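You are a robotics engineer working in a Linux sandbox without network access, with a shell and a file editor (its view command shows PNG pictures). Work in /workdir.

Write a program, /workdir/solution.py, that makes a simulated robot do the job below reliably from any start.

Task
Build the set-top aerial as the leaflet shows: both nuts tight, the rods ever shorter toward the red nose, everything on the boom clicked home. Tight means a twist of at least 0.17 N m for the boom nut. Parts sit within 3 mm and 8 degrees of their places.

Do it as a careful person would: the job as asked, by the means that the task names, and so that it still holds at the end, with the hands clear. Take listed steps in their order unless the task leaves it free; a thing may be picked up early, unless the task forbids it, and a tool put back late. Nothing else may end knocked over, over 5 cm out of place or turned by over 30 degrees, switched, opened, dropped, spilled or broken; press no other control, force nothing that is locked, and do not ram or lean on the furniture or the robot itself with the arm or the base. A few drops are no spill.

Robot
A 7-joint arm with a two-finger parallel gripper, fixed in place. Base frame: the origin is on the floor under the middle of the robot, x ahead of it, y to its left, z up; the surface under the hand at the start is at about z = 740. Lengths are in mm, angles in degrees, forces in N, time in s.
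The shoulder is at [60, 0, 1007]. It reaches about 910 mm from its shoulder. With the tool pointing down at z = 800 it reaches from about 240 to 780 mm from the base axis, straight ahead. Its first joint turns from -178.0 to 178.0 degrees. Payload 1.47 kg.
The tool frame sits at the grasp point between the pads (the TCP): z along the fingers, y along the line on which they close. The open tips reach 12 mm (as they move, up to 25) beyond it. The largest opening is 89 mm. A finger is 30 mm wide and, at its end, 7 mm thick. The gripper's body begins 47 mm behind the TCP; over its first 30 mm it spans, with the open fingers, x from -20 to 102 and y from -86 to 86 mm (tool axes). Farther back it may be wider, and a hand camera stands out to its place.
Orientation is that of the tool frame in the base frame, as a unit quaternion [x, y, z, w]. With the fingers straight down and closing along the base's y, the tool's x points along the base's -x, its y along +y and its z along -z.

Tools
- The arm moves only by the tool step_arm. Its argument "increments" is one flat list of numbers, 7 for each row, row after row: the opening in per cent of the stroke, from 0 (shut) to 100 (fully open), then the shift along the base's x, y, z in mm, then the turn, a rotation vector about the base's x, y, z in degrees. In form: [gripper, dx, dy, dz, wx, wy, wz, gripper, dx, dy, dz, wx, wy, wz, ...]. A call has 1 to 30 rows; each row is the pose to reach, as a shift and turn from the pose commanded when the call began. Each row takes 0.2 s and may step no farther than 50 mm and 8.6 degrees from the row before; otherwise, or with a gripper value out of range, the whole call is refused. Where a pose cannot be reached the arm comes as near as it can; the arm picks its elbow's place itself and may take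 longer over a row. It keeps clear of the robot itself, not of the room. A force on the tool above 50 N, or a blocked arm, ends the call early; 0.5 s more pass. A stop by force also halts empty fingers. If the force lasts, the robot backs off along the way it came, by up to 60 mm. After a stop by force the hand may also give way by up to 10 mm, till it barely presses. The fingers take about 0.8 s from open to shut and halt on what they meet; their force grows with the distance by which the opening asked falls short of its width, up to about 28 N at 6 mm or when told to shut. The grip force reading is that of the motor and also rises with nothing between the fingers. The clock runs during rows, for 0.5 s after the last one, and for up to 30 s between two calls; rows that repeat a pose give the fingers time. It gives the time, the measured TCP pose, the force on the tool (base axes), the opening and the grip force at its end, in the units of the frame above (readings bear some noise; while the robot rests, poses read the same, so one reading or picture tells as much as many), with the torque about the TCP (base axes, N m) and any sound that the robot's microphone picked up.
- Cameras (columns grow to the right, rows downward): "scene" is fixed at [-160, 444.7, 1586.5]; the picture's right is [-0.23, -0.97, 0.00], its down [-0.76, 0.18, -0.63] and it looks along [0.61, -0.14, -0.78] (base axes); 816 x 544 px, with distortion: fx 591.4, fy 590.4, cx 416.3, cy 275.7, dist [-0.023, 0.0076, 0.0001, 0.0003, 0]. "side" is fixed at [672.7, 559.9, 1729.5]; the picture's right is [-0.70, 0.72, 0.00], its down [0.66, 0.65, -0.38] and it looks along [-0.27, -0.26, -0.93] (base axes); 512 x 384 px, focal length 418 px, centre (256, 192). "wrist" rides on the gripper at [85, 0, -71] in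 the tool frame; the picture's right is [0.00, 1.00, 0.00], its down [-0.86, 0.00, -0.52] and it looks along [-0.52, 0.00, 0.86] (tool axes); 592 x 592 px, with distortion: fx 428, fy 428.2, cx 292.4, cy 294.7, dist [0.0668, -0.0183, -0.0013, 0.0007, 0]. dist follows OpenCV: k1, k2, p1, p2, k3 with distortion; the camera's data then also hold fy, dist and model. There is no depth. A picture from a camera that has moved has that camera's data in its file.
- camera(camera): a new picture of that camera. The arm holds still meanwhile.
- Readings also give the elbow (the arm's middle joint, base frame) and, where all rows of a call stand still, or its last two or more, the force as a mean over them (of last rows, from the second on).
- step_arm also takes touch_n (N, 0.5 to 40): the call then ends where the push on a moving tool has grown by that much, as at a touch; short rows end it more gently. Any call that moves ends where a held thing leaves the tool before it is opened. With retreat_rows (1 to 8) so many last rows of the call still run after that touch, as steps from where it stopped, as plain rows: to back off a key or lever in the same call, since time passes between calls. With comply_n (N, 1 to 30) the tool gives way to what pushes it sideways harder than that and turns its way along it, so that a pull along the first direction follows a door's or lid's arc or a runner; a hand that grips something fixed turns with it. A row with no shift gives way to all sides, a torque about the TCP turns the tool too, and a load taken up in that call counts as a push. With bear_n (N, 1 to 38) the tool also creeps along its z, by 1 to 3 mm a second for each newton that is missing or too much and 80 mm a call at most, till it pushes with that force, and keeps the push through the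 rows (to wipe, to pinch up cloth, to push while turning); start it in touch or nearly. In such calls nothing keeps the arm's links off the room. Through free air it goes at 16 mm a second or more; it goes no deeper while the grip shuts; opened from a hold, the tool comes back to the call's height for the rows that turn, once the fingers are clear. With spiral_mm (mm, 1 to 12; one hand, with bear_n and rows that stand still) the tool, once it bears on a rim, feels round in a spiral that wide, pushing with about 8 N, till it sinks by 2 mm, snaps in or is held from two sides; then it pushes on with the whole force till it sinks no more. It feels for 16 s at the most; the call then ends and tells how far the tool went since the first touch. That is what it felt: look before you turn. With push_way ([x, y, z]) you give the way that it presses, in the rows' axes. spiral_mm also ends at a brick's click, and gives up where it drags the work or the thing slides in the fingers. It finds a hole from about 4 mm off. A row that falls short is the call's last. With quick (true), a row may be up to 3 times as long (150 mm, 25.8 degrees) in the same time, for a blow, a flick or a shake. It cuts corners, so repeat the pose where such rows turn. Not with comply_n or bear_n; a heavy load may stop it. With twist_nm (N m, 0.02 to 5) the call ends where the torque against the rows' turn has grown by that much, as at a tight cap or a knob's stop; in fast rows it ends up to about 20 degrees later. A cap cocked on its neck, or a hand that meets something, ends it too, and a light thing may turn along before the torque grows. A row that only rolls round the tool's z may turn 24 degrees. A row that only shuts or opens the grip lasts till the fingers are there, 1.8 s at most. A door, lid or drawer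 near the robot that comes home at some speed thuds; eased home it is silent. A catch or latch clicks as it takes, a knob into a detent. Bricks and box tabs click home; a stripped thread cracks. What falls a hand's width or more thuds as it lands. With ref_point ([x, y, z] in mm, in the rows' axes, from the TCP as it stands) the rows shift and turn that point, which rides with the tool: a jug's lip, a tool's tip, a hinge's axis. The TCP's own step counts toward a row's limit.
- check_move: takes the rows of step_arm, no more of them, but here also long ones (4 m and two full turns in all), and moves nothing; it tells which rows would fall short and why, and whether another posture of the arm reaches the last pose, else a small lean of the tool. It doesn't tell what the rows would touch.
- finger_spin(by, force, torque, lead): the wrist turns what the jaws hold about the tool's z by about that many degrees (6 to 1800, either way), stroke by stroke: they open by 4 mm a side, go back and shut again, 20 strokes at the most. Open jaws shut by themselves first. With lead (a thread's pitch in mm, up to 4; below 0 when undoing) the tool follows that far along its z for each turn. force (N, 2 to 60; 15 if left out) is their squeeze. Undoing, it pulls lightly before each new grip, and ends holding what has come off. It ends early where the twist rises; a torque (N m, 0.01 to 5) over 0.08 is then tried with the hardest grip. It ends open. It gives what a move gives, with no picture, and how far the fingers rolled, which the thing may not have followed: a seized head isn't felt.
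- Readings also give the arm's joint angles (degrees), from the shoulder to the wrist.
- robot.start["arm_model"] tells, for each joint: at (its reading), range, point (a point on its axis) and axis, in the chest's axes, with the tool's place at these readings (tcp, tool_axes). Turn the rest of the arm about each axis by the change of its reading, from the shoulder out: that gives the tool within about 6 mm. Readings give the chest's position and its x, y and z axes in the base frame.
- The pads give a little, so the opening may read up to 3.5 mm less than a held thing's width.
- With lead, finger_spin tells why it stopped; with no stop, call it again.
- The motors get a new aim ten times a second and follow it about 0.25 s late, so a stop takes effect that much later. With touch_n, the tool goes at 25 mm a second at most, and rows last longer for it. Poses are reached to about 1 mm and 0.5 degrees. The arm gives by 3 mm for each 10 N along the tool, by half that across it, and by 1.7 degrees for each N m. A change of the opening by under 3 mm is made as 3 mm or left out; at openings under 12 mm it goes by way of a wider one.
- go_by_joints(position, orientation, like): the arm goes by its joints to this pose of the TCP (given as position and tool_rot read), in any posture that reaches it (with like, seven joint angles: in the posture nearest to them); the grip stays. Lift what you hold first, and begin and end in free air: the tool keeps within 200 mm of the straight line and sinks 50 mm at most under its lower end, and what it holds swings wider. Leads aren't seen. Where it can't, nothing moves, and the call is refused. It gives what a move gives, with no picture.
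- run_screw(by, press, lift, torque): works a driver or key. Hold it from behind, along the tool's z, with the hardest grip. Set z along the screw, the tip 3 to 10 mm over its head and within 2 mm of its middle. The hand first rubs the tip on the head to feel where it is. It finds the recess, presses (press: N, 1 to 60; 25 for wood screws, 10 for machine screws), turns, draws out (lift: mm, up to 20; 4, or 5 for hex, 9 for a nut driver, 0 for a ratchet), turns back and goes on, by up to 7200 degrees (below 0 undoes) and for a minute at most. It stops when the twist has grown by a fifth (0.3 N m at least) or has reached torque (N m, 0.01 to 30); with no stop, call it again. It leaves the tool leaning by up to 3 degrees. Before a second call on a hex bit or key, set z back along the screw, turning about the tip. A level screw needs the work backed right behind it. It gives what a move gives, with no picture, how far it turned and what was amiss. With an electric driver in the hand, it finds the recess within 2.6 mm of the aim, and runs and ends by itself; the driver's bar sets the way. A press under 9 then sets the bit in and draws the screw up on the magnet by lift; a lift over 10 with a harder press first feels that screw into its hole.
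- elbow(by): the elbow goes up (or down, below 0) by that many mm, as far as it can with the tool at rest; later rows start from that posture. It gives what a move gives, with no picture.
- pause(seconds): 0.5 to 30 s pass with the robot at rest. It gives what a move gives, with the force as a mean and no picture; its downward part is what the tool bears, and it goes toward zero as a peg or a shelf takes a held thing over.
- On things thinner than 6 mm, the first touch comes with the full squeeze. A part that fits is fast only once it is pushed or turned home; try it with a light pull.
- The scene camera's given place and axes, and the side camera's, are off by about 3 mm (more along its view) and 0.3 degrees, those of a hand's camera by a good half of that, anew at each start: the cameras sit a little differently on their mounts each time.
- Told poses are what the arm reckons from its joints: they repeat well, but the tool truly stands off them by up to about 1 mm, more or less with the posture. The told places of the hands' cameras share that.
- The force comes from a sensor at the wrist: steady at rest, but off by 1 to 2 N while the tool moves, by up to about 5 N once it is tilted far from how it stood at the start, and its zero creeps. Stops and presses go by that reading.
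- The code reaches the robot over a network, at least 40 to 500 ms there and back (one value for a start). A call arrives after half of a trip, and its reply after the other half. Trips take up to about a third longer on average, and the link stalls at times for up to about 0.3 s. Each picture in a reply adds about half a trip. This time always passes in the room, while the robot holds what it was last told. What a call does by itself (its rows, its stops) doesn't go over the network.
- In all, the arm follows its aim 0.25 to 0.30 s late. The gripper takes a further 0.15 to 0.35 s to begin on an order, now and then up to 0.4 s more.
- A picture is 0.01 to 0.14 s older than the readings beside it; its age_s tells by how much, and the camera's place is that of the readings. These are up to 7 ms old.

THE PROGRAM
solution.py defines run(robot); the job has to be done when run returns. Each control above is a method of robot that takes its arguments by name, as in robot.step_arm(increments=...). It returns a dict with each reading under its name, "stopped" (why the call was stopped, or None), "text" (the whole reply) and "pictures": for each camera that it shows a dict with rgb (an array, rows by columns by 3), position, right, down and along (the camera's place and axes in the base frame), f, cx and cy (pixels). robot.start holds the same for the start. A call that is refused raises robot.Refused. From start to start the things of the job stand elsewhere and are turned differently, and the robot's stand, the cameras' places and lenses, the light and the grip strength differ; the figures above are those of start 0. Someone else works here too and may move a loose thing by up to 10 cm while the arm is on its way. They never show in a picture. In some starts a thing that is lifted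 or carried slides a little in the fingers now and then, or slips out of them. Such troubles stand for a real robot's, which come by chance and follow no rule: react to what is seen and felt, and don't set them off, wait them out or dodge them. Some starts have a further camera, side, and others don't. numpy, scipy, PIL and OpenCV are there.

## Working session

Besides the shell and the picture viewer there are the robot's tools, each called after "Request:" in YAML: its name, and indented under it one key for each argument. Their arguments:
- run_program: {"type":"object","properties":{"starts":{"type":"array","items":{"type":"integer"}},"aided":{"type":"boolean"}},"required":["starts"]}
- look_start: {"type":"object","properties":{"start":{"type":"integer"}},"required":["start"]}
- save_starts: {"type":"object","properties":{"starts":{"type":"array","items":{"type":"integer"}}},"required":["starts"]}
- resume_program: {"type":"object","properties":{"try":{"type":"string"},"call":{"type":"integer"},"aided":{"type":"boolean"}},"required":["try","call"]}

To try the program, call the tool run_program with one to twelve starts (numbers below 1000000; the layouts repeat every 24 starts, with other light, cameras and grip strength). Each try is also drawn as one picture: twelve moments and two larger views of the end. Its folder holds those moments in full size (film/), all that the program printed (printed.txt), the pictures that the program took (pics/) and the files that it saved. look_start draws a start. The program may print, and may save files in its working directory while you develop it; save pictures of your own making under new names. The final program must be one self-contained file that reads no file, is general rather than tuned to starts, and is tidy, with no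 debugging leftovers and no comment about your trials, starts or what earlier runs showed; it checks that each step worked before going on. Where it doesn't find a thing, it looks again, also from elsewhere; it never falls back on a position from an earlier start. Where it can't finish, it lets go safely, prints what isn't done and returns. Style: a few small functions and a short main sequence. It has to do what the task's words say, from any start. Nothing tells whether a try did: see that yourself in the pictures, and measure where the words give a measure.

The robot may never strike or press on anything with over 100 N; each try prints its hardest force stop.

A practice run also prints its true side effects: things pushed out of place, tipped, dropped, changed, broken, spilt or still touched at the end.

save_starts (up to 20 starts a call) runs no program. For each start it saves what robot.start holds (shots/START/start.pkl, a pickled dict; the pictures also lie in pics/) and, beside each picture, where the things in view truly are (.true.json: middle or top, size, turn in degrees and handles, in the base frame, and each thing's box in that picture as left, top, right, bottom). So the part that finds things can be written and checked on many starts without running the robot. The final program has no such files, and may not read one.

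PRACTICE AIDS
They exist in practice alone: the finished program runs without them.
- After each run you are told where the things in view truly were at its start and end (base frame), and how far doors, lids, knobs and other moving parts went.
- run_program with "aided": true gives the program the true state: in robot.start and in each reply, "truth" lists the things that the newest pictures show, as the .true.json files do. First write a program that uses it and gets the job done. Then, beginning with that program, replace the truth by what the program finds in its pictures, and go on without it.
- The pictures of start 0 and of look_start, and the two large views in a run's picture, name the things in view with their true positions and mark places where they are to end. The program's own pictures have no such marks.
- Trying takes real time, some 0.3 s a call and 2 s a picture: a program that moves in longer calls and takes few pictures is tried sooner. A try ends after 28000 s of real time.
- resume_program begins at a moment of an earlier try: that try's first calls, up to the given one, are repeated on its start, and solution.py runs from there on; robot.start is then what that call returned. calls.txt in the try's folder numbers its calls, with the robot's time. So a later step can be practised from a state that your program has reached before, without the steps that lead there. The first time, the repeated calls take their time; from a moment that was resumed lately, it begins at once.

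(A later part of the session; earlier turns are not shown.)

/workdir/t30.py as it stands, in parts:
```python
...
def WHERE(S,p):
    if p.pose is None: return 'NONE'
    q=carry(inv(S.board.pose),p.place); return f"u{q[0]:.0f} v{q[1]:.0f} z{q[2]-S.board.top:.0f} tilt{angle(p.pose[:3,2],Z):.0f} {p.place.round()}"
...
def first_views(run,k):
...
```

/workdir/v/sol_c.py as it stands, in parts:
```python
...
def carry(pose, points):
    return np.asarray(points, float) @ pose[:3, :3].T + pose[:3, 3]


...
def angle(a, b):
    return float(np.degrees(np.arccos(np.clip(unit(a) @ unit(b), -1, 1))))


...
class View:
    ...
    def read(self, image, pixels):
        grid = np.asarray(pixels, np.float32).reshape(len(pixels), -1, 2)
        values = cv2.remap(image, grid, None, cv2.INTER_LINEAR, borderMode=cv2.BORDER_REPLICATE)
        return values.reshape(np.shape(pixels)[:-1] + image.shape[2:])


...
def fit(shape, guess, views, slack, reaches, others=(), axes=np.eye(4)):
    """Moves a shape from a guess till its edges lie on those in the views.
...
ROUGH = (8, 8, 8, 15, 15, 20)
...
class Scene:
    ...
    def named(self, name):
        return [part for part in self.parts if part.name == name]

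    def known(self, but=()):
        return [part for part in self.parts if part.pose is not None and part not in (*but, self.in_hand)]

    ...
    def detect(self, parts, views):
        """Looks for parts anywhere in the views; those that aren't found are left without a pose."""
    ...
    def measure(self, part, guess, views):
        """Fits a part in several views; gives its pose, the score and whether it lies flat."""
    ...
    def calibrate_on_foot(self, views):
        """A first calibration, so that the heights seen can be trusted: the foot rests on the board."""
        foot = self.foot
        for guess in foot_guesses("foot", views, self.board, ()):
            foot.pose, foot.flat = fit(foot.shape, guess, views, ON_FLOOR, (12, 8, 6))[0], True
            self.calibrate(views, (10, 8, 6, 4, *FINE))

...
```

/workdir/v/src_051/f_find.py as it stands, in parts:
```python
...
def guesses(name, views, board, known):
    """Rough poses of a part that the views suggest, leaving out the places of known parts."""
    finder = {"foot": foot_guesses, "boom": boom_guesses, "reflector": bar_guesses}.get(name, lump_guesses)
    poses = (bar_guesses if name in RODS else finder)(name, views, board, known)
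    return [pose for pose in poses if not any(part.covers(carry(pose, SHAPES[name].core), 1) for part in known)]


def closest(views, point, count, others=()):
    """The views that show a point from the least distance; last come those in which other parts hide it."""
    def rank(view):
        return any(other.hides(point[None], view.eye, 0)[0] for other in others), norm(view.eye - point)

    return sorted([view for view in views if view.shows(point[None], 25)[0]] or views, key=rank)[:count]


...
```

```bash
cd /workdir && python3 pm.py 051_start171 3 9 12 14 17 22 && sed -n 1,118p src/c_vision.py
```

```text
# ---------------------------------------------------------------- pictures

def soft(value, edge, width):
    return np.clip((value - edge) / width + 0.5, 0, 1)


class View:
    """One picture with its camera's pose and, once balanced, a map of each part colour."""

    def __init__(self, picture, fingers):
        self.told = np.eye(4)
        self.told[:3] = np.transpose([picture[k] for k in ("right", "down", "along", "position")])
        self.told[:3, :3] = Rotation.from_matrix(self.told[:3, :3]).as_matrix()
        self.pose, self.tool = self.told, self.told @ inv(CAMERA)
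        self.focal = np.array([picture["f"], picture.get("fy", picture["f"])], float)
        self.centre = np.array([picture["cx"], picture["cy"]], float)
        self.dist = np.array(picture.get("dist", np.zeros(5)), float)
        self.rgb = cv2.GaussianBlur(picture["rgb"].astype(np.float32), (0, 0), 0.7)
        self.size = np.array(self.rgb.shape[1::-1])
        self.fingers = fingers
        self.maps = {}

    @property
    def eye(self):
        return self.pose[:3, 3]

    def covered(self, shape, pose):
        """The pixels on and close by a shape."""
        mask = np.zeros(self.size[::-1], np.uint8)
        for solid in np.moveaxis(self.pixels(carry(pose, shape.corners)).reshape(8, -1, 2), 1, 0):
            cv2.fillConvexPoly(mask, cv2.convexHull(solid.astype(np.int32)), 1)
        return cv2.dilate(mask, np.ones((9, 9))) > 0

    def clear(self):
        """The pixels that the fingers leave free."""
        return ~self.covered(self.fingers, self.tool)

    def unexplained(self, colour, parts):
        """A colour's map; nan where the fingers or these parts may hide the colour, or where it is their own."""
        amount = np.where(self.clear, self.maps[colour], np.nan)
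        for part in parts:
            amount[self.covered(part.shape, part.pose) & ((amount < 0.5) | (colour in part.shape.colours))] = np.nan
        return amount

    def tones(self):
        """Warmth, greenness and lightness of each pixel, as logarithms."""
        red, green, blue = np.moveaxis(np.log(self.rgb + 2), -1, 0)
        return np.dstack([red - blue, green - (red + blue) / 2, (red + green + blue) / 3])

    def board_tone(self):
        """The tone of the largest light blue-grey area, or None."""
        tones = self.tones()[::6, ::6].reshape(-1, 3)
        bluish = tones[(np.abs(tones - (0, 0.06, 4.6)) < (0.28, 0.09, 0.8)).all(1)]
        if len(bluish) < 150:
            return None
        near = (np.abs(bluish[::12, None] - bluish) < (0.06, 0.04, 0.3)).all(2)
        return np.median(bluish[near[near.sum(1).argmax()]], 0)

    def balance(self, board_tone):
        """Makes the colour maps, relative to the board's colour; returns that as seen here."""
        tones = self.tones()
        sample = tones[::4, ::4].reshape(-1, 3)
        alike = (np.abs(sample - board_tone) < (0.09, 0.05, 0.9)).all(1)
        if alike.mean() > 0.02:
            board_tone = np.array([*board_tone[:2], np.median(sample[alike, 2])])
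        warm, green, light = np.moveaxis((tones - board_tone).astype(np.float32), -1, 0)
        grey = soft(warm, 0.12, 0.12) * soft(-warm, -0.47, 0.12) * soft(-green, -0.08, 0.08)
        self.maps = {
            "red": soft(-green, 0.3, 0.15) * soft(warm, 0.6, 0.2),
            "orange": soft(warm, 1.15, 0.3) * soft(green, -0.25, 0.1),
            "blue": soft(-warm, 0.42, 0.2),
            "black": soft(-light, 0.42, 0.2) * soft(warm, 0.08, 0.12) * soft(-warm, -0.75, 0.2)
            * soft(-green, -0.1, 0.1),
            "iron": grey * soft(-light, -0.1, 0.2),
            "metal": np.maximum(grey * soft(light, -0.3, 0.2), soft(light, 0.5, 0.2) * soft(-warm, -0.45, 0.1)),
            "board": soft(-np.abs(warm), -0.14, 0.1) * soft(-np.abs(green), -0.1, 0.08)
            * soft(-light, -0.45, 0.2),
        }
        return board_tone

    def pixels(self, points):
        local = (np.asarray(points, float) - self.eye) @ self.pose[:3, :3]
        x, y = np.moveaxis(np.clip(local[..., :2] / np.maximum(local[..., 2:], 1), -1.4, 1.4), -1, 0)
        k1, k2, p1, p2, k3 = self.dist
        r2 = x * x + y * y
        gain = 1 + r2 * (k1 + r2 * (k2 + r2 * k3))
        bent = [x * gain + 2 * p1 * x * y + p2 * (r2 + 2 * x * x),
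                y * gain + 2 * p2 * x * y + p1 * (r2 + 2 * y * y)]
        return np.stack(bent, -1) * self.focal + self.centre

    def rays(self, pixels):
        matrix = np.array([[self.focal[0], 0, self.centre[0]], [0, self.focal[1], self.centre[1]], Z])
        flat = cv2.undistortPoints(np.reshape(pixels, (-1, 1, 2)).astype(float), matrix, self.dist)[:, 0]
        return unit(np.c_[flat, np.ones(len(flat))] @ self.pose[:3, :3].T)

    def at_height(self, pixels, z):
        rays = self.rays(pixels)
        return self.eye + rays * (z - self.eye[2]) / np.minimum(rays[:, 2:], -0.05)

    def shows(self, points, margin=4):
        """Which points lie in the picture and not behind the fingers."""
        pixels = self.pixels(points)
        shown = ((pixels > margin) & (pixels < self.size - 1 - margin)).all(1)
        if shown.any():
            to_tool = inv(self.tool)
            shown[shown] = ~self.fingers.hides(carry(to_tool, points[shown]), carry(to_tool, self.eye), 0.5)
        return shown

    def read(self, image, pixels):
        grid = np.asarray(pixels, np.float32).reshape(len(pixels), -1, 2)
        values = cv2.remap(image, grid, None, cv2.INTER_LINEAR, borderMode=cv2.BORDER_REPLICATE)
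        return values.reshape(np.shape(pixels)[:-1] + image.shape[2:])


# ---------------------------------------------------------------- fitting shapes to pictures

def match_edges(view, shape, pose, reach, others=()):
```

View /workdir/v/p.png

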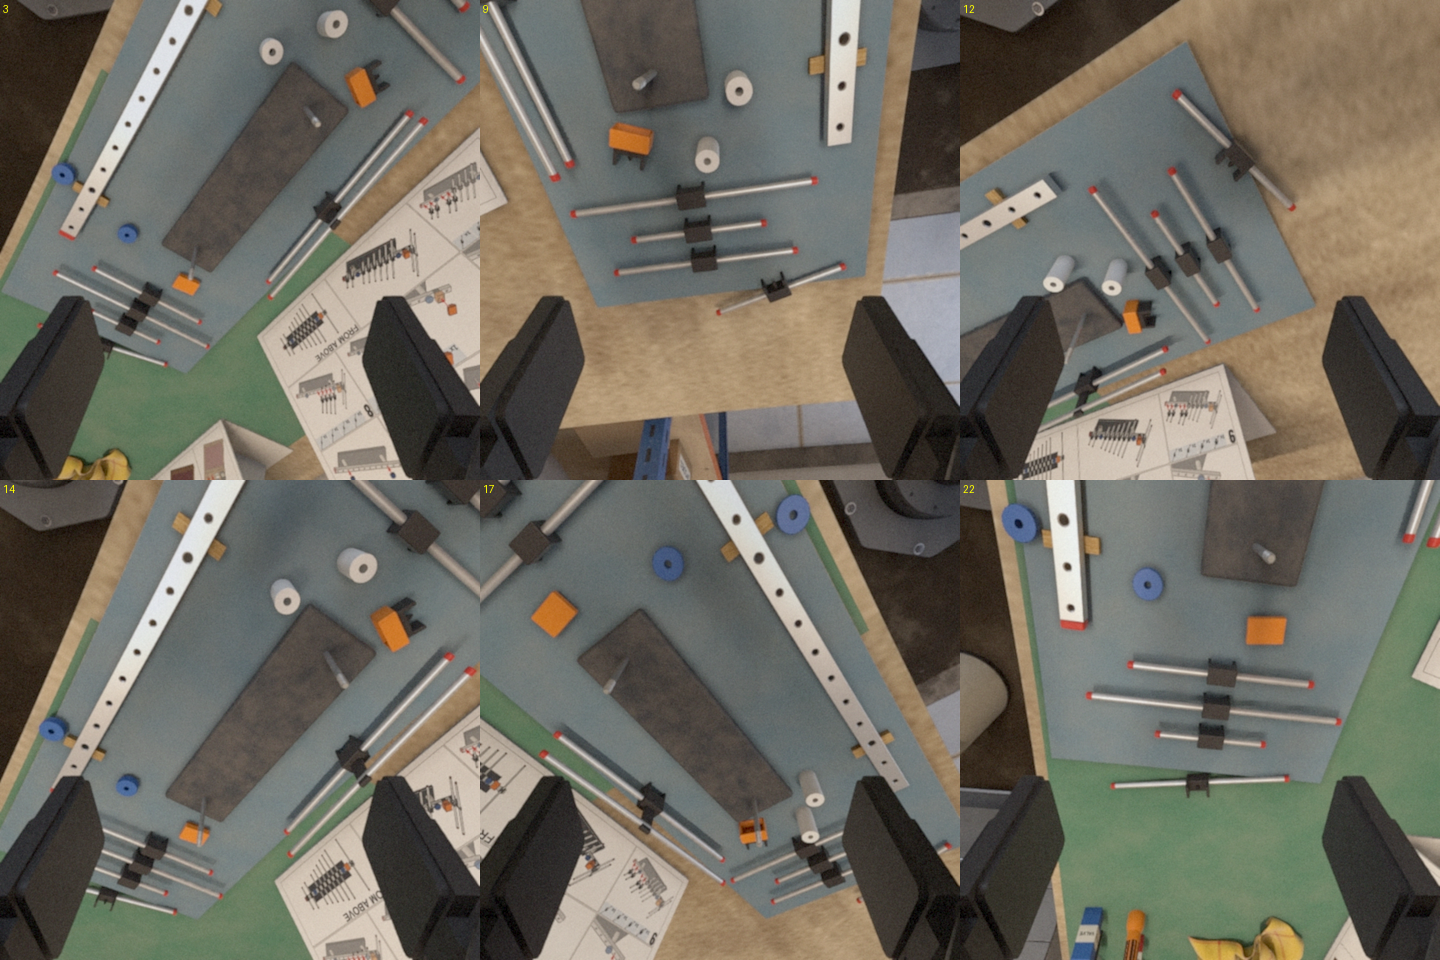

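```bash
cd /workdir && cat src/f_find.py; cat > t31.py <<'E'
exec(open('t30.py').read().split("if __name__")[0])
S,views=first_views('051_start171',171)
NOTE=lambda *a:None
S.calibrate_on_foot(views); S.detect([p for p in S.parts if p.name!='pillar'],views)
p=S.named('pillar')[0]
for g in guesses('pillar',views,S.board,S.known()):
    place=carry(g,p.shape.core)
    T,s=fit(p.shape,g,closest(views,place,3),ROUGH,(10,6,4,2.5)); p.pose=T; w=WHERE(S,p); r=S.measure(p,T,views); p.pose=r[0]
    print(place.round(),round(angle(g[:3,2],Z)),'|',w,round(s,2),'|',WHERE(S,p),round(r[1],2)); p.pose=None
E
OPENBLAS_NUM_THREADS=1 python3 t31.py
```

```text
# ---------------------------------------------------------------- where parts may be

def caps(views, board):
    """The places of small red patches, where their rays from several views meet."""
    rays, owners = [], []
    for k, view in enumerate(views):
        _, _, stats, centres = cv2.connectedComponentsWithStats(((view.maps["red"] > 0.5) & view.clear).view(np.uint8))
        centres = centres[1:][stats[1:, cv2.CC_STAT_AREA] >= 8]
        if len(centres):
            near = board.overhang(view.at_height(centres, board.top + 14)) < SURROUND
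            rays += list(view.rays(centres)[near])
            owners += [k] * near.sum()
    rays, owners = np.reshape(rays, (-1, 3)), np.array(owners, int)
    eyes, heights = np.array([view.eye for view in views])[owners], np.arange(-6.0, 200)
    found = []
    for eye, ray in zip(eyes, rays):
        points = eye + ray * ((board.top + heights - eye[2]) / ray[2])[:, None]
        near = np.maximum(1 - (np.cross(points[:, None] - eyes, rays) ** 2).sum(2) / 3.5 ** 2, 0)
        votes = sum(near[:, owners == k].max(1) for k in set(owners)) - np.abs(heights - 14) / 200
        found.append((votes.max(), points[votes.argmax()]))
    return distinct(found, 6)


def distinct(rated_points, spacing):
    """The best of (rating, point) pairs that lie some way apart, best first."""
    kept = []
    for _, point in sorted(rated_points, key=lambda pair: -pair[0]):
        if all(norm(point - other) > spacing for other in kept):
            kept.append(point)
    return kept


def lumps(views, colour, board, width, screens):
    """The middles of lumps of a colour about this wide, at any height."""
    area, found = board.area(SURROUND), []
    for z in board.top + np.array([0, 9, 19, 29, 45, 65, 78, 92]):
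        level = agreed(views, colour, at_level(area, z), screens).astype(np.float32)
        inner, outer = (cv2.GaussianBlur(level, (0, 0), width / CELL * k) for k in (0.25, 0.9))
        rating = inner - outer
        peaks = (rating == cv2.dilate(rating, disc(width))) & (inner > 0.55) & (rating > 0.2)
        found += zip(inner[peaks] + rating[peaks], at_level(area[peaks], z))
    return distinct(found, width)


def along(origin, way):
    """A pose whose y points this way and whose x is level."""
    pose, across = shift(origin), unit(np.cross(way, Z))
    pose[:3, :3] = np.transpose([across, unit(way), np.cross(across, unit(way))])
    return pose


def bar_guesses(name, views, board, known):
    length, height = (270, 22.6) if name == "reflector" else (RODS[name], BAR_HEIGHT)
    for one, two in itertools.combinations(caps(views, board), 2):
        if abs(norm(two - one) - (length - 5.5)) < 5:
            line = one + (two - one) * np.r_[0.06:0.36:8j, 0.64:0.94:8j][:, None]
            if agreed(views, "metal", line).mean() > 0.4:
                for roll in (0, 90, 180, 270):
                    yield along((one + two) / 2, two - one) @ turn(Y, roll) @ shift(0, 0, -height)


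def boom_guesses(name, views, board, known):
    ways = np.array([turn(Z, yaw) @ turn(Y, pitch) for yaw in range(0, 360, 2) for pitch in (0, -5, 5)])
    stripe = np.stack(np.meshgrid(np.linspace(-365, -20, 12), (0, -19, 19), 0), -1).reshape(3, 12, 3)
    found = []
    for nose in caps(views, board):
        metal = agreed(views, "metal", nose + np.einsum("wij,skj->wski", ways[:, :3, :3], stripe)).mean(2)
        rating = metal[:, 0] - metal[:, 1:].mean(1)
        found.append((rating.max(), shift(nose) @ ways[rating.argmax()]))
    for _, pose in sorted(found, key=lambda pair: -pair[0])[:3]:
        yield from (pose @ turn(X, roll) @ shift(-190, 0, -9) for roll in (0, 90))


def boom_rolls(pose):
    """The boom at this pose, upright and on its side; its shiny faces make the two look alike."""
    rolled = [pose @ shift(Z * BOOM_TOP / 2) @ turn(X, roll) @ shift(Z * -BOOM_TOP / 2) for roll in (0, 90, 180, 270)]
    return sorted(rolled, key=lambda guess: -guess[2, 2])[:2]


def holes_seen(pose, views):
    """The share of an upright boom's holes that show as dark spots where they should."""
    holes = carry(pose, [middle for middle, _, way in SHAPES["boom"].holes if way > 0])
    dark = []
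    for view in views:
        if len(shown := holes[view.shows(holes)]):
            hole, *beside = (view.read(view.rgb, view.pixels(shown + x * pose[:3, 0])).mean(1) for x in (0, 9, -9))
            dark += list(hole < 0.7 * np.minimum(*beside))
    return np.mean(dark or 0.5)


def foot_guesses(name, views, board, known):
    area = board.area(0)
    dark = agreed(views, "iron", at_level(area, board.top + PLATE_TOP)) > 0.5
    dark = cv2.morphologyEx(dark.view(np.uint8), cv2.MORPH_CLOSE, disc(9))
    patch = largest_patch(cv2.morphologyEx(dark, cv2.MORPH_OPEN, disc(45)))
    if patch.any():
        yield rectangle(area[patch], board.top)[0]


def lump_guesses(name, views, board, known):
    shape = SHAPES[name]
    if shape.round[0].any():
        attitudes = [turn(X, roll) for roll in ((0,) if name in EITHER_WAY_UP else (0, 180))]
        attitudes += [turn(Z, yaw) @ turn(Y, 90) for yaw in range(0, 360, 30)]
    else:
        attitudes = [turn(Z, yaw) @ turn(X, roll) for roll in (0, 180) for yaw in range(0, 180, 30)]
        attitudes += [turn(Z, yaw) @ turn(axis, 90) for axis in (X, Y) for yaw in range(0, 360, 30)]
    screens = [part for part in known if part.mounted and part.name != "foot"]
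    for colour in dict.fromkeys(shape.colours):
        solid, middles = shape.middles[shape.colours == colour][0], lumps(views, colour, board, 22, screens)
        alikes = [part for part in known if colour in part.shape.colours]
        for middle in [point for point in middles if not any(part.covers(point, 3) for part in alikes)][:6]:
            yield from (shift(middle) @ attitude @ shift(-solid) for attitude in attitudes
                        if colour == shape.colours[0] or attitude[2, 2] < -0.5)


def guesses(name, views, board, known):
    """Rough poses of a part that the views suggest, leaving out the places of known parts."""
    finder = {"foot": foot_guesses, "boom": boom_guesses, "reflector": bar_guesses}.get(name, lump_guesses)
    poses = (bar_guesses if name in RODS else finder)(name, views, board, known)
    return [pose for pose in poses if not any(part.covers(carry(pose, SHAPES[name].core), 1) for part in known)]


def closest(views, point, count, others=()):
    """The views that show a point from the least distance; last come those in which other parts hide it."""
    def rank(view):
        return any(other.hides(point[None], view.eye, 0)[0] for other in others), norm(view.eye - point)

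    return sorted([view for view in views if view.shows(point[None], 25)[0]] or views, key=rank)[:count]


def dropped(shape, pose, floors):
    """The pose moved up or down onto the nearest of the floors."""
    drops = np.asarray(floors) - carry(pose, shape.cloud)[:, 2].min()
    return shift(Z * drops[np.abs(drops).argmin()]) @ pose


def settled(shape, pose, floors):
    """The pose tipped onto its nearest face, on the nearest of the floors."""
    up = pose[:3, np.abs(pose[2, :3]).argmax()]
    return dropped(shape, righted(pose, up * np.sign(up[2]), carry(pose, shape.middle)), floors)


board 2536 134.75
[330. 447. 793.] 0 | u-133 v-40 z43 tilt5 [331. 448. 791.] 0.36 | u-133 v-40 z38 tilt5 [331. 448. 786.] 0.3
[330. 447. 793.] 90 | u-132 v-41 z44 tilt90 [331. 447. 792.] 0.1 | u-134 v-41 z42 tilt95 [330. 447. 790.] 0.09
[330. 447. 793.] 90 | u-133 v-41 z43 tilt92 [330. 447. 791.] 0.16 | u-134 v-41 z41 tilt96 [329. 447. 789.] 0.11
[330. 447. 793.] 90 | u-133 v-40 z40 tilt89 [331. 447. 788.] 0.08 | u-133 v-42 z39 tilt91 [330. 446. 787.] 0.07
[330. 447. 793.] 90 | u-132 v-41 z44 tilt89 [331. 446. 792.] 0.06 | u-132 v-40 z43 tilt88 [332. 446. 791.] 0.04
[330. 447. 793.] 90 | u-133 v-40 z44 tilt90 [331. 447. 792.] 0.07 | u-132 v-40 z44 tilt90 [332. 447. 792.] 0.05
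[330. 447. 793.] 90 | u-133 v-40 z42 tilt90 [331. 447. 790.] 0.08 | u-137 v-41 z39 tilt84 [328. 449. 787.] 0.08
[330. 447. 793.] 90 | u-133 v-40 z44 tilt90 [331. 447. 792.] 0.1 | u-134 v-41 z42 tilt85 [330. 447. 790.] 0.09
[330. 447. 793.] 90 | u-133 v-40 z42 tilt89 [331. 447. 790.] 0.16 | u-134 v-41 z42 tilt85 [329. 447. 790.] 0.11
[330. 447. 793.] 90 | u-133 v-40 z40 tilt90 [331. 447. 788.] 0.08 | u-133 v-42 z39 tilt88 [330. 446. 787.] 0.06
[330. 447. 793.] 90 | u-132 v-41 z44 tilt92 [331. 446. 792.] 0.06 | u-132 v-40 z43 tilt93 [332. 446. 791.] 0.04
[330. 447. 793.] 90 | u-133 v-40 z44 tilt90 [331. 447. 792.] 0.07 | u-132 v-40 z44 tilt89 [332. 447. 792.] 0.05
[330. 447. 793.] 90 | u-134 v-40 z42 tilt90 [330. 448. 790.] 0.08 | u-137 v-41 z39 tilt96 [328. 449. 787.] 0.08
[322. 506. 777.] 0 | u-183 v-7 z21 tilt1 [319. 506. 769.] 0.73 | u-184 v-7 z20 tilt0 [319. 507. 768.] 0.7
[322. 506. 777.] 90 | u-182 v-2 z31 tilt91 [323. 509. 779.] 0.1 | u-180 v-4 z37 tilt94 [323. 506. 785.] 0.08
[322. 506. 777.] 90 | u-183 v-5 z26 tilt88 [321. 508. 774.] 0.16 | u-183 v-5 z24 tilt88 [320. 508. 772.] 0.09
[322. 506. 777.] 90 | u-183 v-5 z32 tilt89 [320. 507. 780.] 0.1 | u-184 v-5 z37 tilt84 [320. 508. 785.] 0.08
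[322. 506. 777.] 90 | u-186 v-2 z31 tilt88 [320. 512. 779.] 0.13 | u-187 v-3 z33 tilt85 [319. 512. 781.] 0.07
[322. 506. 777.] 90 | u-181 v-6 z33 tilt91 [322. 505. 781.] 0.06 | u-182 v-7 z36 tilt89 [320. 505. 784.] 0.06
[322. 506. 777.] 90 | u-175 v-2 z30 tilt90 [329. 504. 778.] 0.12 | u-173 v-3 z32 tilt94 [329. 502. 780.] 0.09
[322. 506. 777.] 90 | u-183 v-3 z31 tilt89 [322. 509. 779.] 0.1 | u-181 v-4 z36 tilt86 [323. 506. 784.] 0.08
[322. 506. 777.] 90 | u-183 v-4 z26 tilt93 [321. 508. 774.] 0.17 | u-183 v-3 z24 tilt98 [322. 509. 772.] 0.09
[322. 506. 777.] 90 | u-183 v-5 z32 tilt90 [320. 507. 780.] 0.08 | u-184 v-5 z38 tilt95 [320. 508. 786.] 0.08
[322. 506. 777.] 90 | u-186 v-2 z31 tilt92 [320. 512. 779.] 0.12 | u-187 v-3 z32 tilt95 [320. 512. 780.] 0.06
[322. 506. 777.] 90 | u-181 v-6 z33 tilt88 [322. 505. 781.] 0.06 | u-182 v-7 z36 tilt92 [320. 505. 784.] 0.06
[322. 506. 777.] 90 | u-175 v-2 z30 tilt90 [329. 504. 778.] 0.12 | u-174 v-3 z32 tilt86 [329. 502. 780.] 0.09
[750. 394. 748.] 0 | u200 v220 z-3 tilt11 [750. 394. 745.] 0.15 | u202 v220 z-3 tilt16 [751. 393. 745.] 0.12
[750. 394. 748.] 90 | u200 v221 z3 tilt92 [751. 395. 751.] 0.19 | u202 v224 z2 tilt90 [754. 395. 750.] 0.16
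[750. 394. 748.] 90 | u199 v221 z4 tilt75 [750. 395. 752.] 0.18 | u200 v223 z6 tilt64 [752. 396. 754.] 0.16
[750. 394. 748.] 90 | u199 v222 z1 tilt92 [751. 395. 749.] 0.07 | u198 v222 z2 tilt90 [750. 397. 750.] 0.08
[750. 394. 748.] 90 | u192 v227 z-2 tilt97 [750. 404. 746.] 0.18 | u191 v227 z-2 tilt103 [748. 405. 746.] 0.17
[750. 394. 748.] 90 | u189 v224 z-1 tilt93 [745. 404. 747.] 0.31 | u188 v222 z2 tilt90 [743. 403. 750.] 0.29
[750. 394. 748.] 90 | u192 v223 z1 tilt78 [746. 402. 749.] 0.34 | u190 v222 z2 tilt76 [744. 402. 750.] 0.24
[750. 394. 748.] 90 | u200 v221 z3 tilt90 [751. 395. 751.] 0.19 | u201 v222 z2 tilt90 [753. 395. 750.] 0.16
[750. 394. 748.] 90 | u199 v220 z4 tilt104 [750. 395. 752.] 0.17 | u201 v223 z9 tilt115 [753. 396. 757.] 0.16
[750. 394. 748.] 90 | u199 v222 z1 tilt89 [751. 395. 749.] 0.07 | u198 v224 z2 tilt90 [752. 398. 750.] 0.09
[750. 394. 748.] 90 | u191 v226 z-1 tilt84 [748. 404. 747.] 0.17 | u190 v225 z1 tilt81 [747. 405. 749.] 0.13
[750. 394. 748.] 90 | u189 v224 z-0 tilt87 [745. 404. 748.] 0.31 | u187 v221 z2 tilt90 [741. 404. 750.] 0.29
[750. 394. 748.] 90 | u192 v223 z1 tilt102 [746. 402. 749.] 0.34 | u190 v222 z2 tilt103 [744. 402. 750.] 0.24
[461. 677. 748.] 0 | u-203 v212 z-2 tilt10 [461. 675. 746.] 0.15 | u-204 v211 z-3 tilt16 [460. 675. 745.] 0.1
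[461. 677. 748.] 90 | u-196 v220 z-0 tilt97 [471. 675. 748.] 0.18 | u-193 v217 z2 tilt108 [471. 671. 750.] 0.18
[461. 677. 748.] 90 | u-202 v212 z2 tilt88 [462. 674. 750.] 0.12 | u-202 v212 z2 tilt90 [462. 674. 750.] 0.12
[461. 677. 748.] 90 | u-205 v215 z3 tilt85 [461. 678. 751.] 0.14 | u-206 v217 z6 tilt78 [462. 680. 754.] 0.1
[461. 677. 748.] 90 | u-203 v213 z2 tilt89 [461. 675. 750.] 0.15 | u-202 v211 z2 tilt90 [461. 673. 750.] 0.13
[461. 677. 748.] 90 | u-204 v216 z2 tilt98 [463. 677. 750.] 0.24 | u-203 v216 z2 tilt90 [463. 677. 750.] 0.19
[461. 677. 748.] 90 | u-202 v215 z2 tilt89 [464. 676. 750.] 0.23 | u-201 v216 z2 tilt90 [464. 676. 750.] 0.21
[461. 677. 748.] 90 | u-196 v220 z-0 tilt85 [471. 675. 748.] 0.18 | u-195 v219 z-0 tilt76 [471. 674. 748.] 0.17
[461. 677. 748.] 90 | u-202 v212 z2 tilt91 [462. 674. 750.] 0.12 | u-202 v212 z2 tilt90 [462. 674. 750.] 0.12
[461. 677. 748.] 90 | u-205 v215 z3 tilt95 [461. 678. 751.] 0.14 | u-205 v217 z5 tilt98 [462. 679. 753.] 0.09
[461. 677. 748.] 90 | u-204 v214 z2 tilt90 [461. 676. 750.] 0.15 | u-205 v214 z2 tilt90 [461. 677. 750.] 0.13
[461. 677. 748.] 90 | u-205 v216 z2 tilt83 [462. 678. 750.] 0.23 | u-207 v216 z2 tilt90 [461. 680. 750.] 0.17
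[461. 677. 748.] 90 | u-201 v215 z3 tilt90 [464. 675. 751.] 0.23 | u-198 v216 z2 tilt90 [467. 673. 750.] 0.24
[596. 545. 748.] 0 | u-18 v219 z0 tilt2 [596. 548. 748.] 0.07 | u-17 v220 z-1 tilt4 [598. 548. 747.] 0.05
[596. 545. 748.] 90 | u-16 v218 z1 tilt90 [597. 546. 749.] 0.08 | u-15 v220 z2 tilt90 [599. 547. 750.] 0.07
[596. 545. 748.] 90 | u-19 v220 z-1 tilt92 [596. 549. 747.] 0.08 | u-18 v219 z2 tilt90 [596. 548. 750.] 0.08
[596. 545. 748.] 90 | u-17 v218 z0 tilt88 [596. 546. 748.] 0.07 | u-18 v219 z2 tilt90 [596. 548. 750.] 0.07
[596. 545. 748.] 90 | u-18 v216 z1 tilt97 [594. 546. 749.] 0.29 | u-21 v216 z2 tilt90 [592. 548. 750.] 0.21
[596. 545. 748.] 90 | u-20 v217 z4 tilt93 [593. 548. 752.] 0.41 | u-23 v218 z2 tilt90 [592. 551. 750.] 0.3
[596. 545. 748.] 90 | u-16 v217 z4 tilt88 [596. 545. 752.] 0.4 | u-14 v218 z2 tilt90 [598. 545. 750.] 0.29
[596. 545. 748.] 90 | u-16 v218 z1 tilt91 [597. 546. 749.] 0.08 | u-14 v219 z2 tilt90 [598. 545. 750.] 0.07
[596. 545. 748.] 90 | u-19 v220 z-1 tilt88 [596. 549. 747.] 0.08 | u-17 v220 z2 tilt90 [597. 548. 750.] 0.07
[596. 545. 748.] 90 | u-17 v218 z1 tilt91 [596. 546. 749.] 0.07 | u-18 v219 z2 tilt90 [595. 548. 750.] 0.06
[596. 545. 748.] 90 | u-18 v216 z1 tilt83 [594. 546. 749.] 0.29 | u-21 v216 z2 tilt90 [592. 548. 750.] 0.21
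[596. 545. 748.] 90 | u-20 v217 z4 tilt88 [593. 548. 752.] 0.41 | u-21 v218 z2 tilt90 [593. 550. 750.] 0.3
[596. 545. 748.] 90 | u-16 v217 z4 tilt92 [596. 545. 752.] 0.4 | u-14 v218 z2 tilt90 [598. 545. 750.] 0.28
[283. 379. 748.] 0 | u-120 v-122 z3 tilt3 [282. 380. 751.] 0.24 | u-120 v-122 z3 tilt2 [282. 380. 751.] 0.15
[283. 379. 748.] 90 | u-117 v-123 z-1 tilt93 [284. 378. 747.] 0.1 | u-118 v-125 z1 tilt100 [282. 377. 749.] 0.08
[283. 379. 748.] 90 | u-120 v-119 z-5 tilt93 [284. 382. 743.] 0.12 | u-118 v-119 z-8 tilt97 [286. 381. 740.] 0.04
[283. 379. 748.] 90 | u-119 v-122 z-2 tilt93 [283. 380. 746.] 0.07 | u-118 v-123 z-4 tilt96 [282. 378. 744.] 0.05
[283. 379. 748.] 90 | u-117 v-122 z0 tilt92 [284. 378. 748.] 0.09 | u-119 v-125 z2 tilt90 [280. 377. 750.] 0.03
[283. 379. 748.] 90 | u-117 v-123 z1 tilt90 [283. 377. 749.] 0.11 | u-116 v-122 z2 tilt90 [284. 378. 750.] 0.1
[283. 379. 748.] 90 | u-121 v-125 z4 tilt89 [280. 379. 752.] 0.16 | u-120 v-122 z3 tilt87 [282. 380. 751.] 0.06
[283. 379. 748.] 90 | u-117 v-123 z-1 tilt87 [284. 378. 747.] 0.1 | u-117 v-124 z0 tilt82 [282. 377. 748.] 0.07
[283. 379. 748.] 90 | u-120 v-119 z-5 tilt89 [284. 382. 743.] 0.12 | u-118 v-119 z-8 tilt83 [285. 381. 740.] 0.05
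[283. 379. 748.] 90 | u-119 v-122 z-2 tilt87 [283. 380. 746.] 0.07 | u-118 v-123 z-4 tilt85 [282. 378. 744.] 0.05
[283. 379. 748.] 90 | u-117 v-122 z0 tilt88 [284. 378. 748.] 0.09 | u-119 v-124 z2 tilt90 [281. 378. 750.] 0.02
[283. 379. 748.] 90 | u-117 v-123 z1 tilt90 [283. 377. 749.] 0.12 | u-116 v-122 z3 tilt87 [284. 378. 751.] 0.09
[283. 379. 748.] 90 | u-120 v-124 z4 tilt91 [280. 379. 752.] 0.16 | u-120 v-122 z3 tilt93 [282. 380. 751.] 0.06
```

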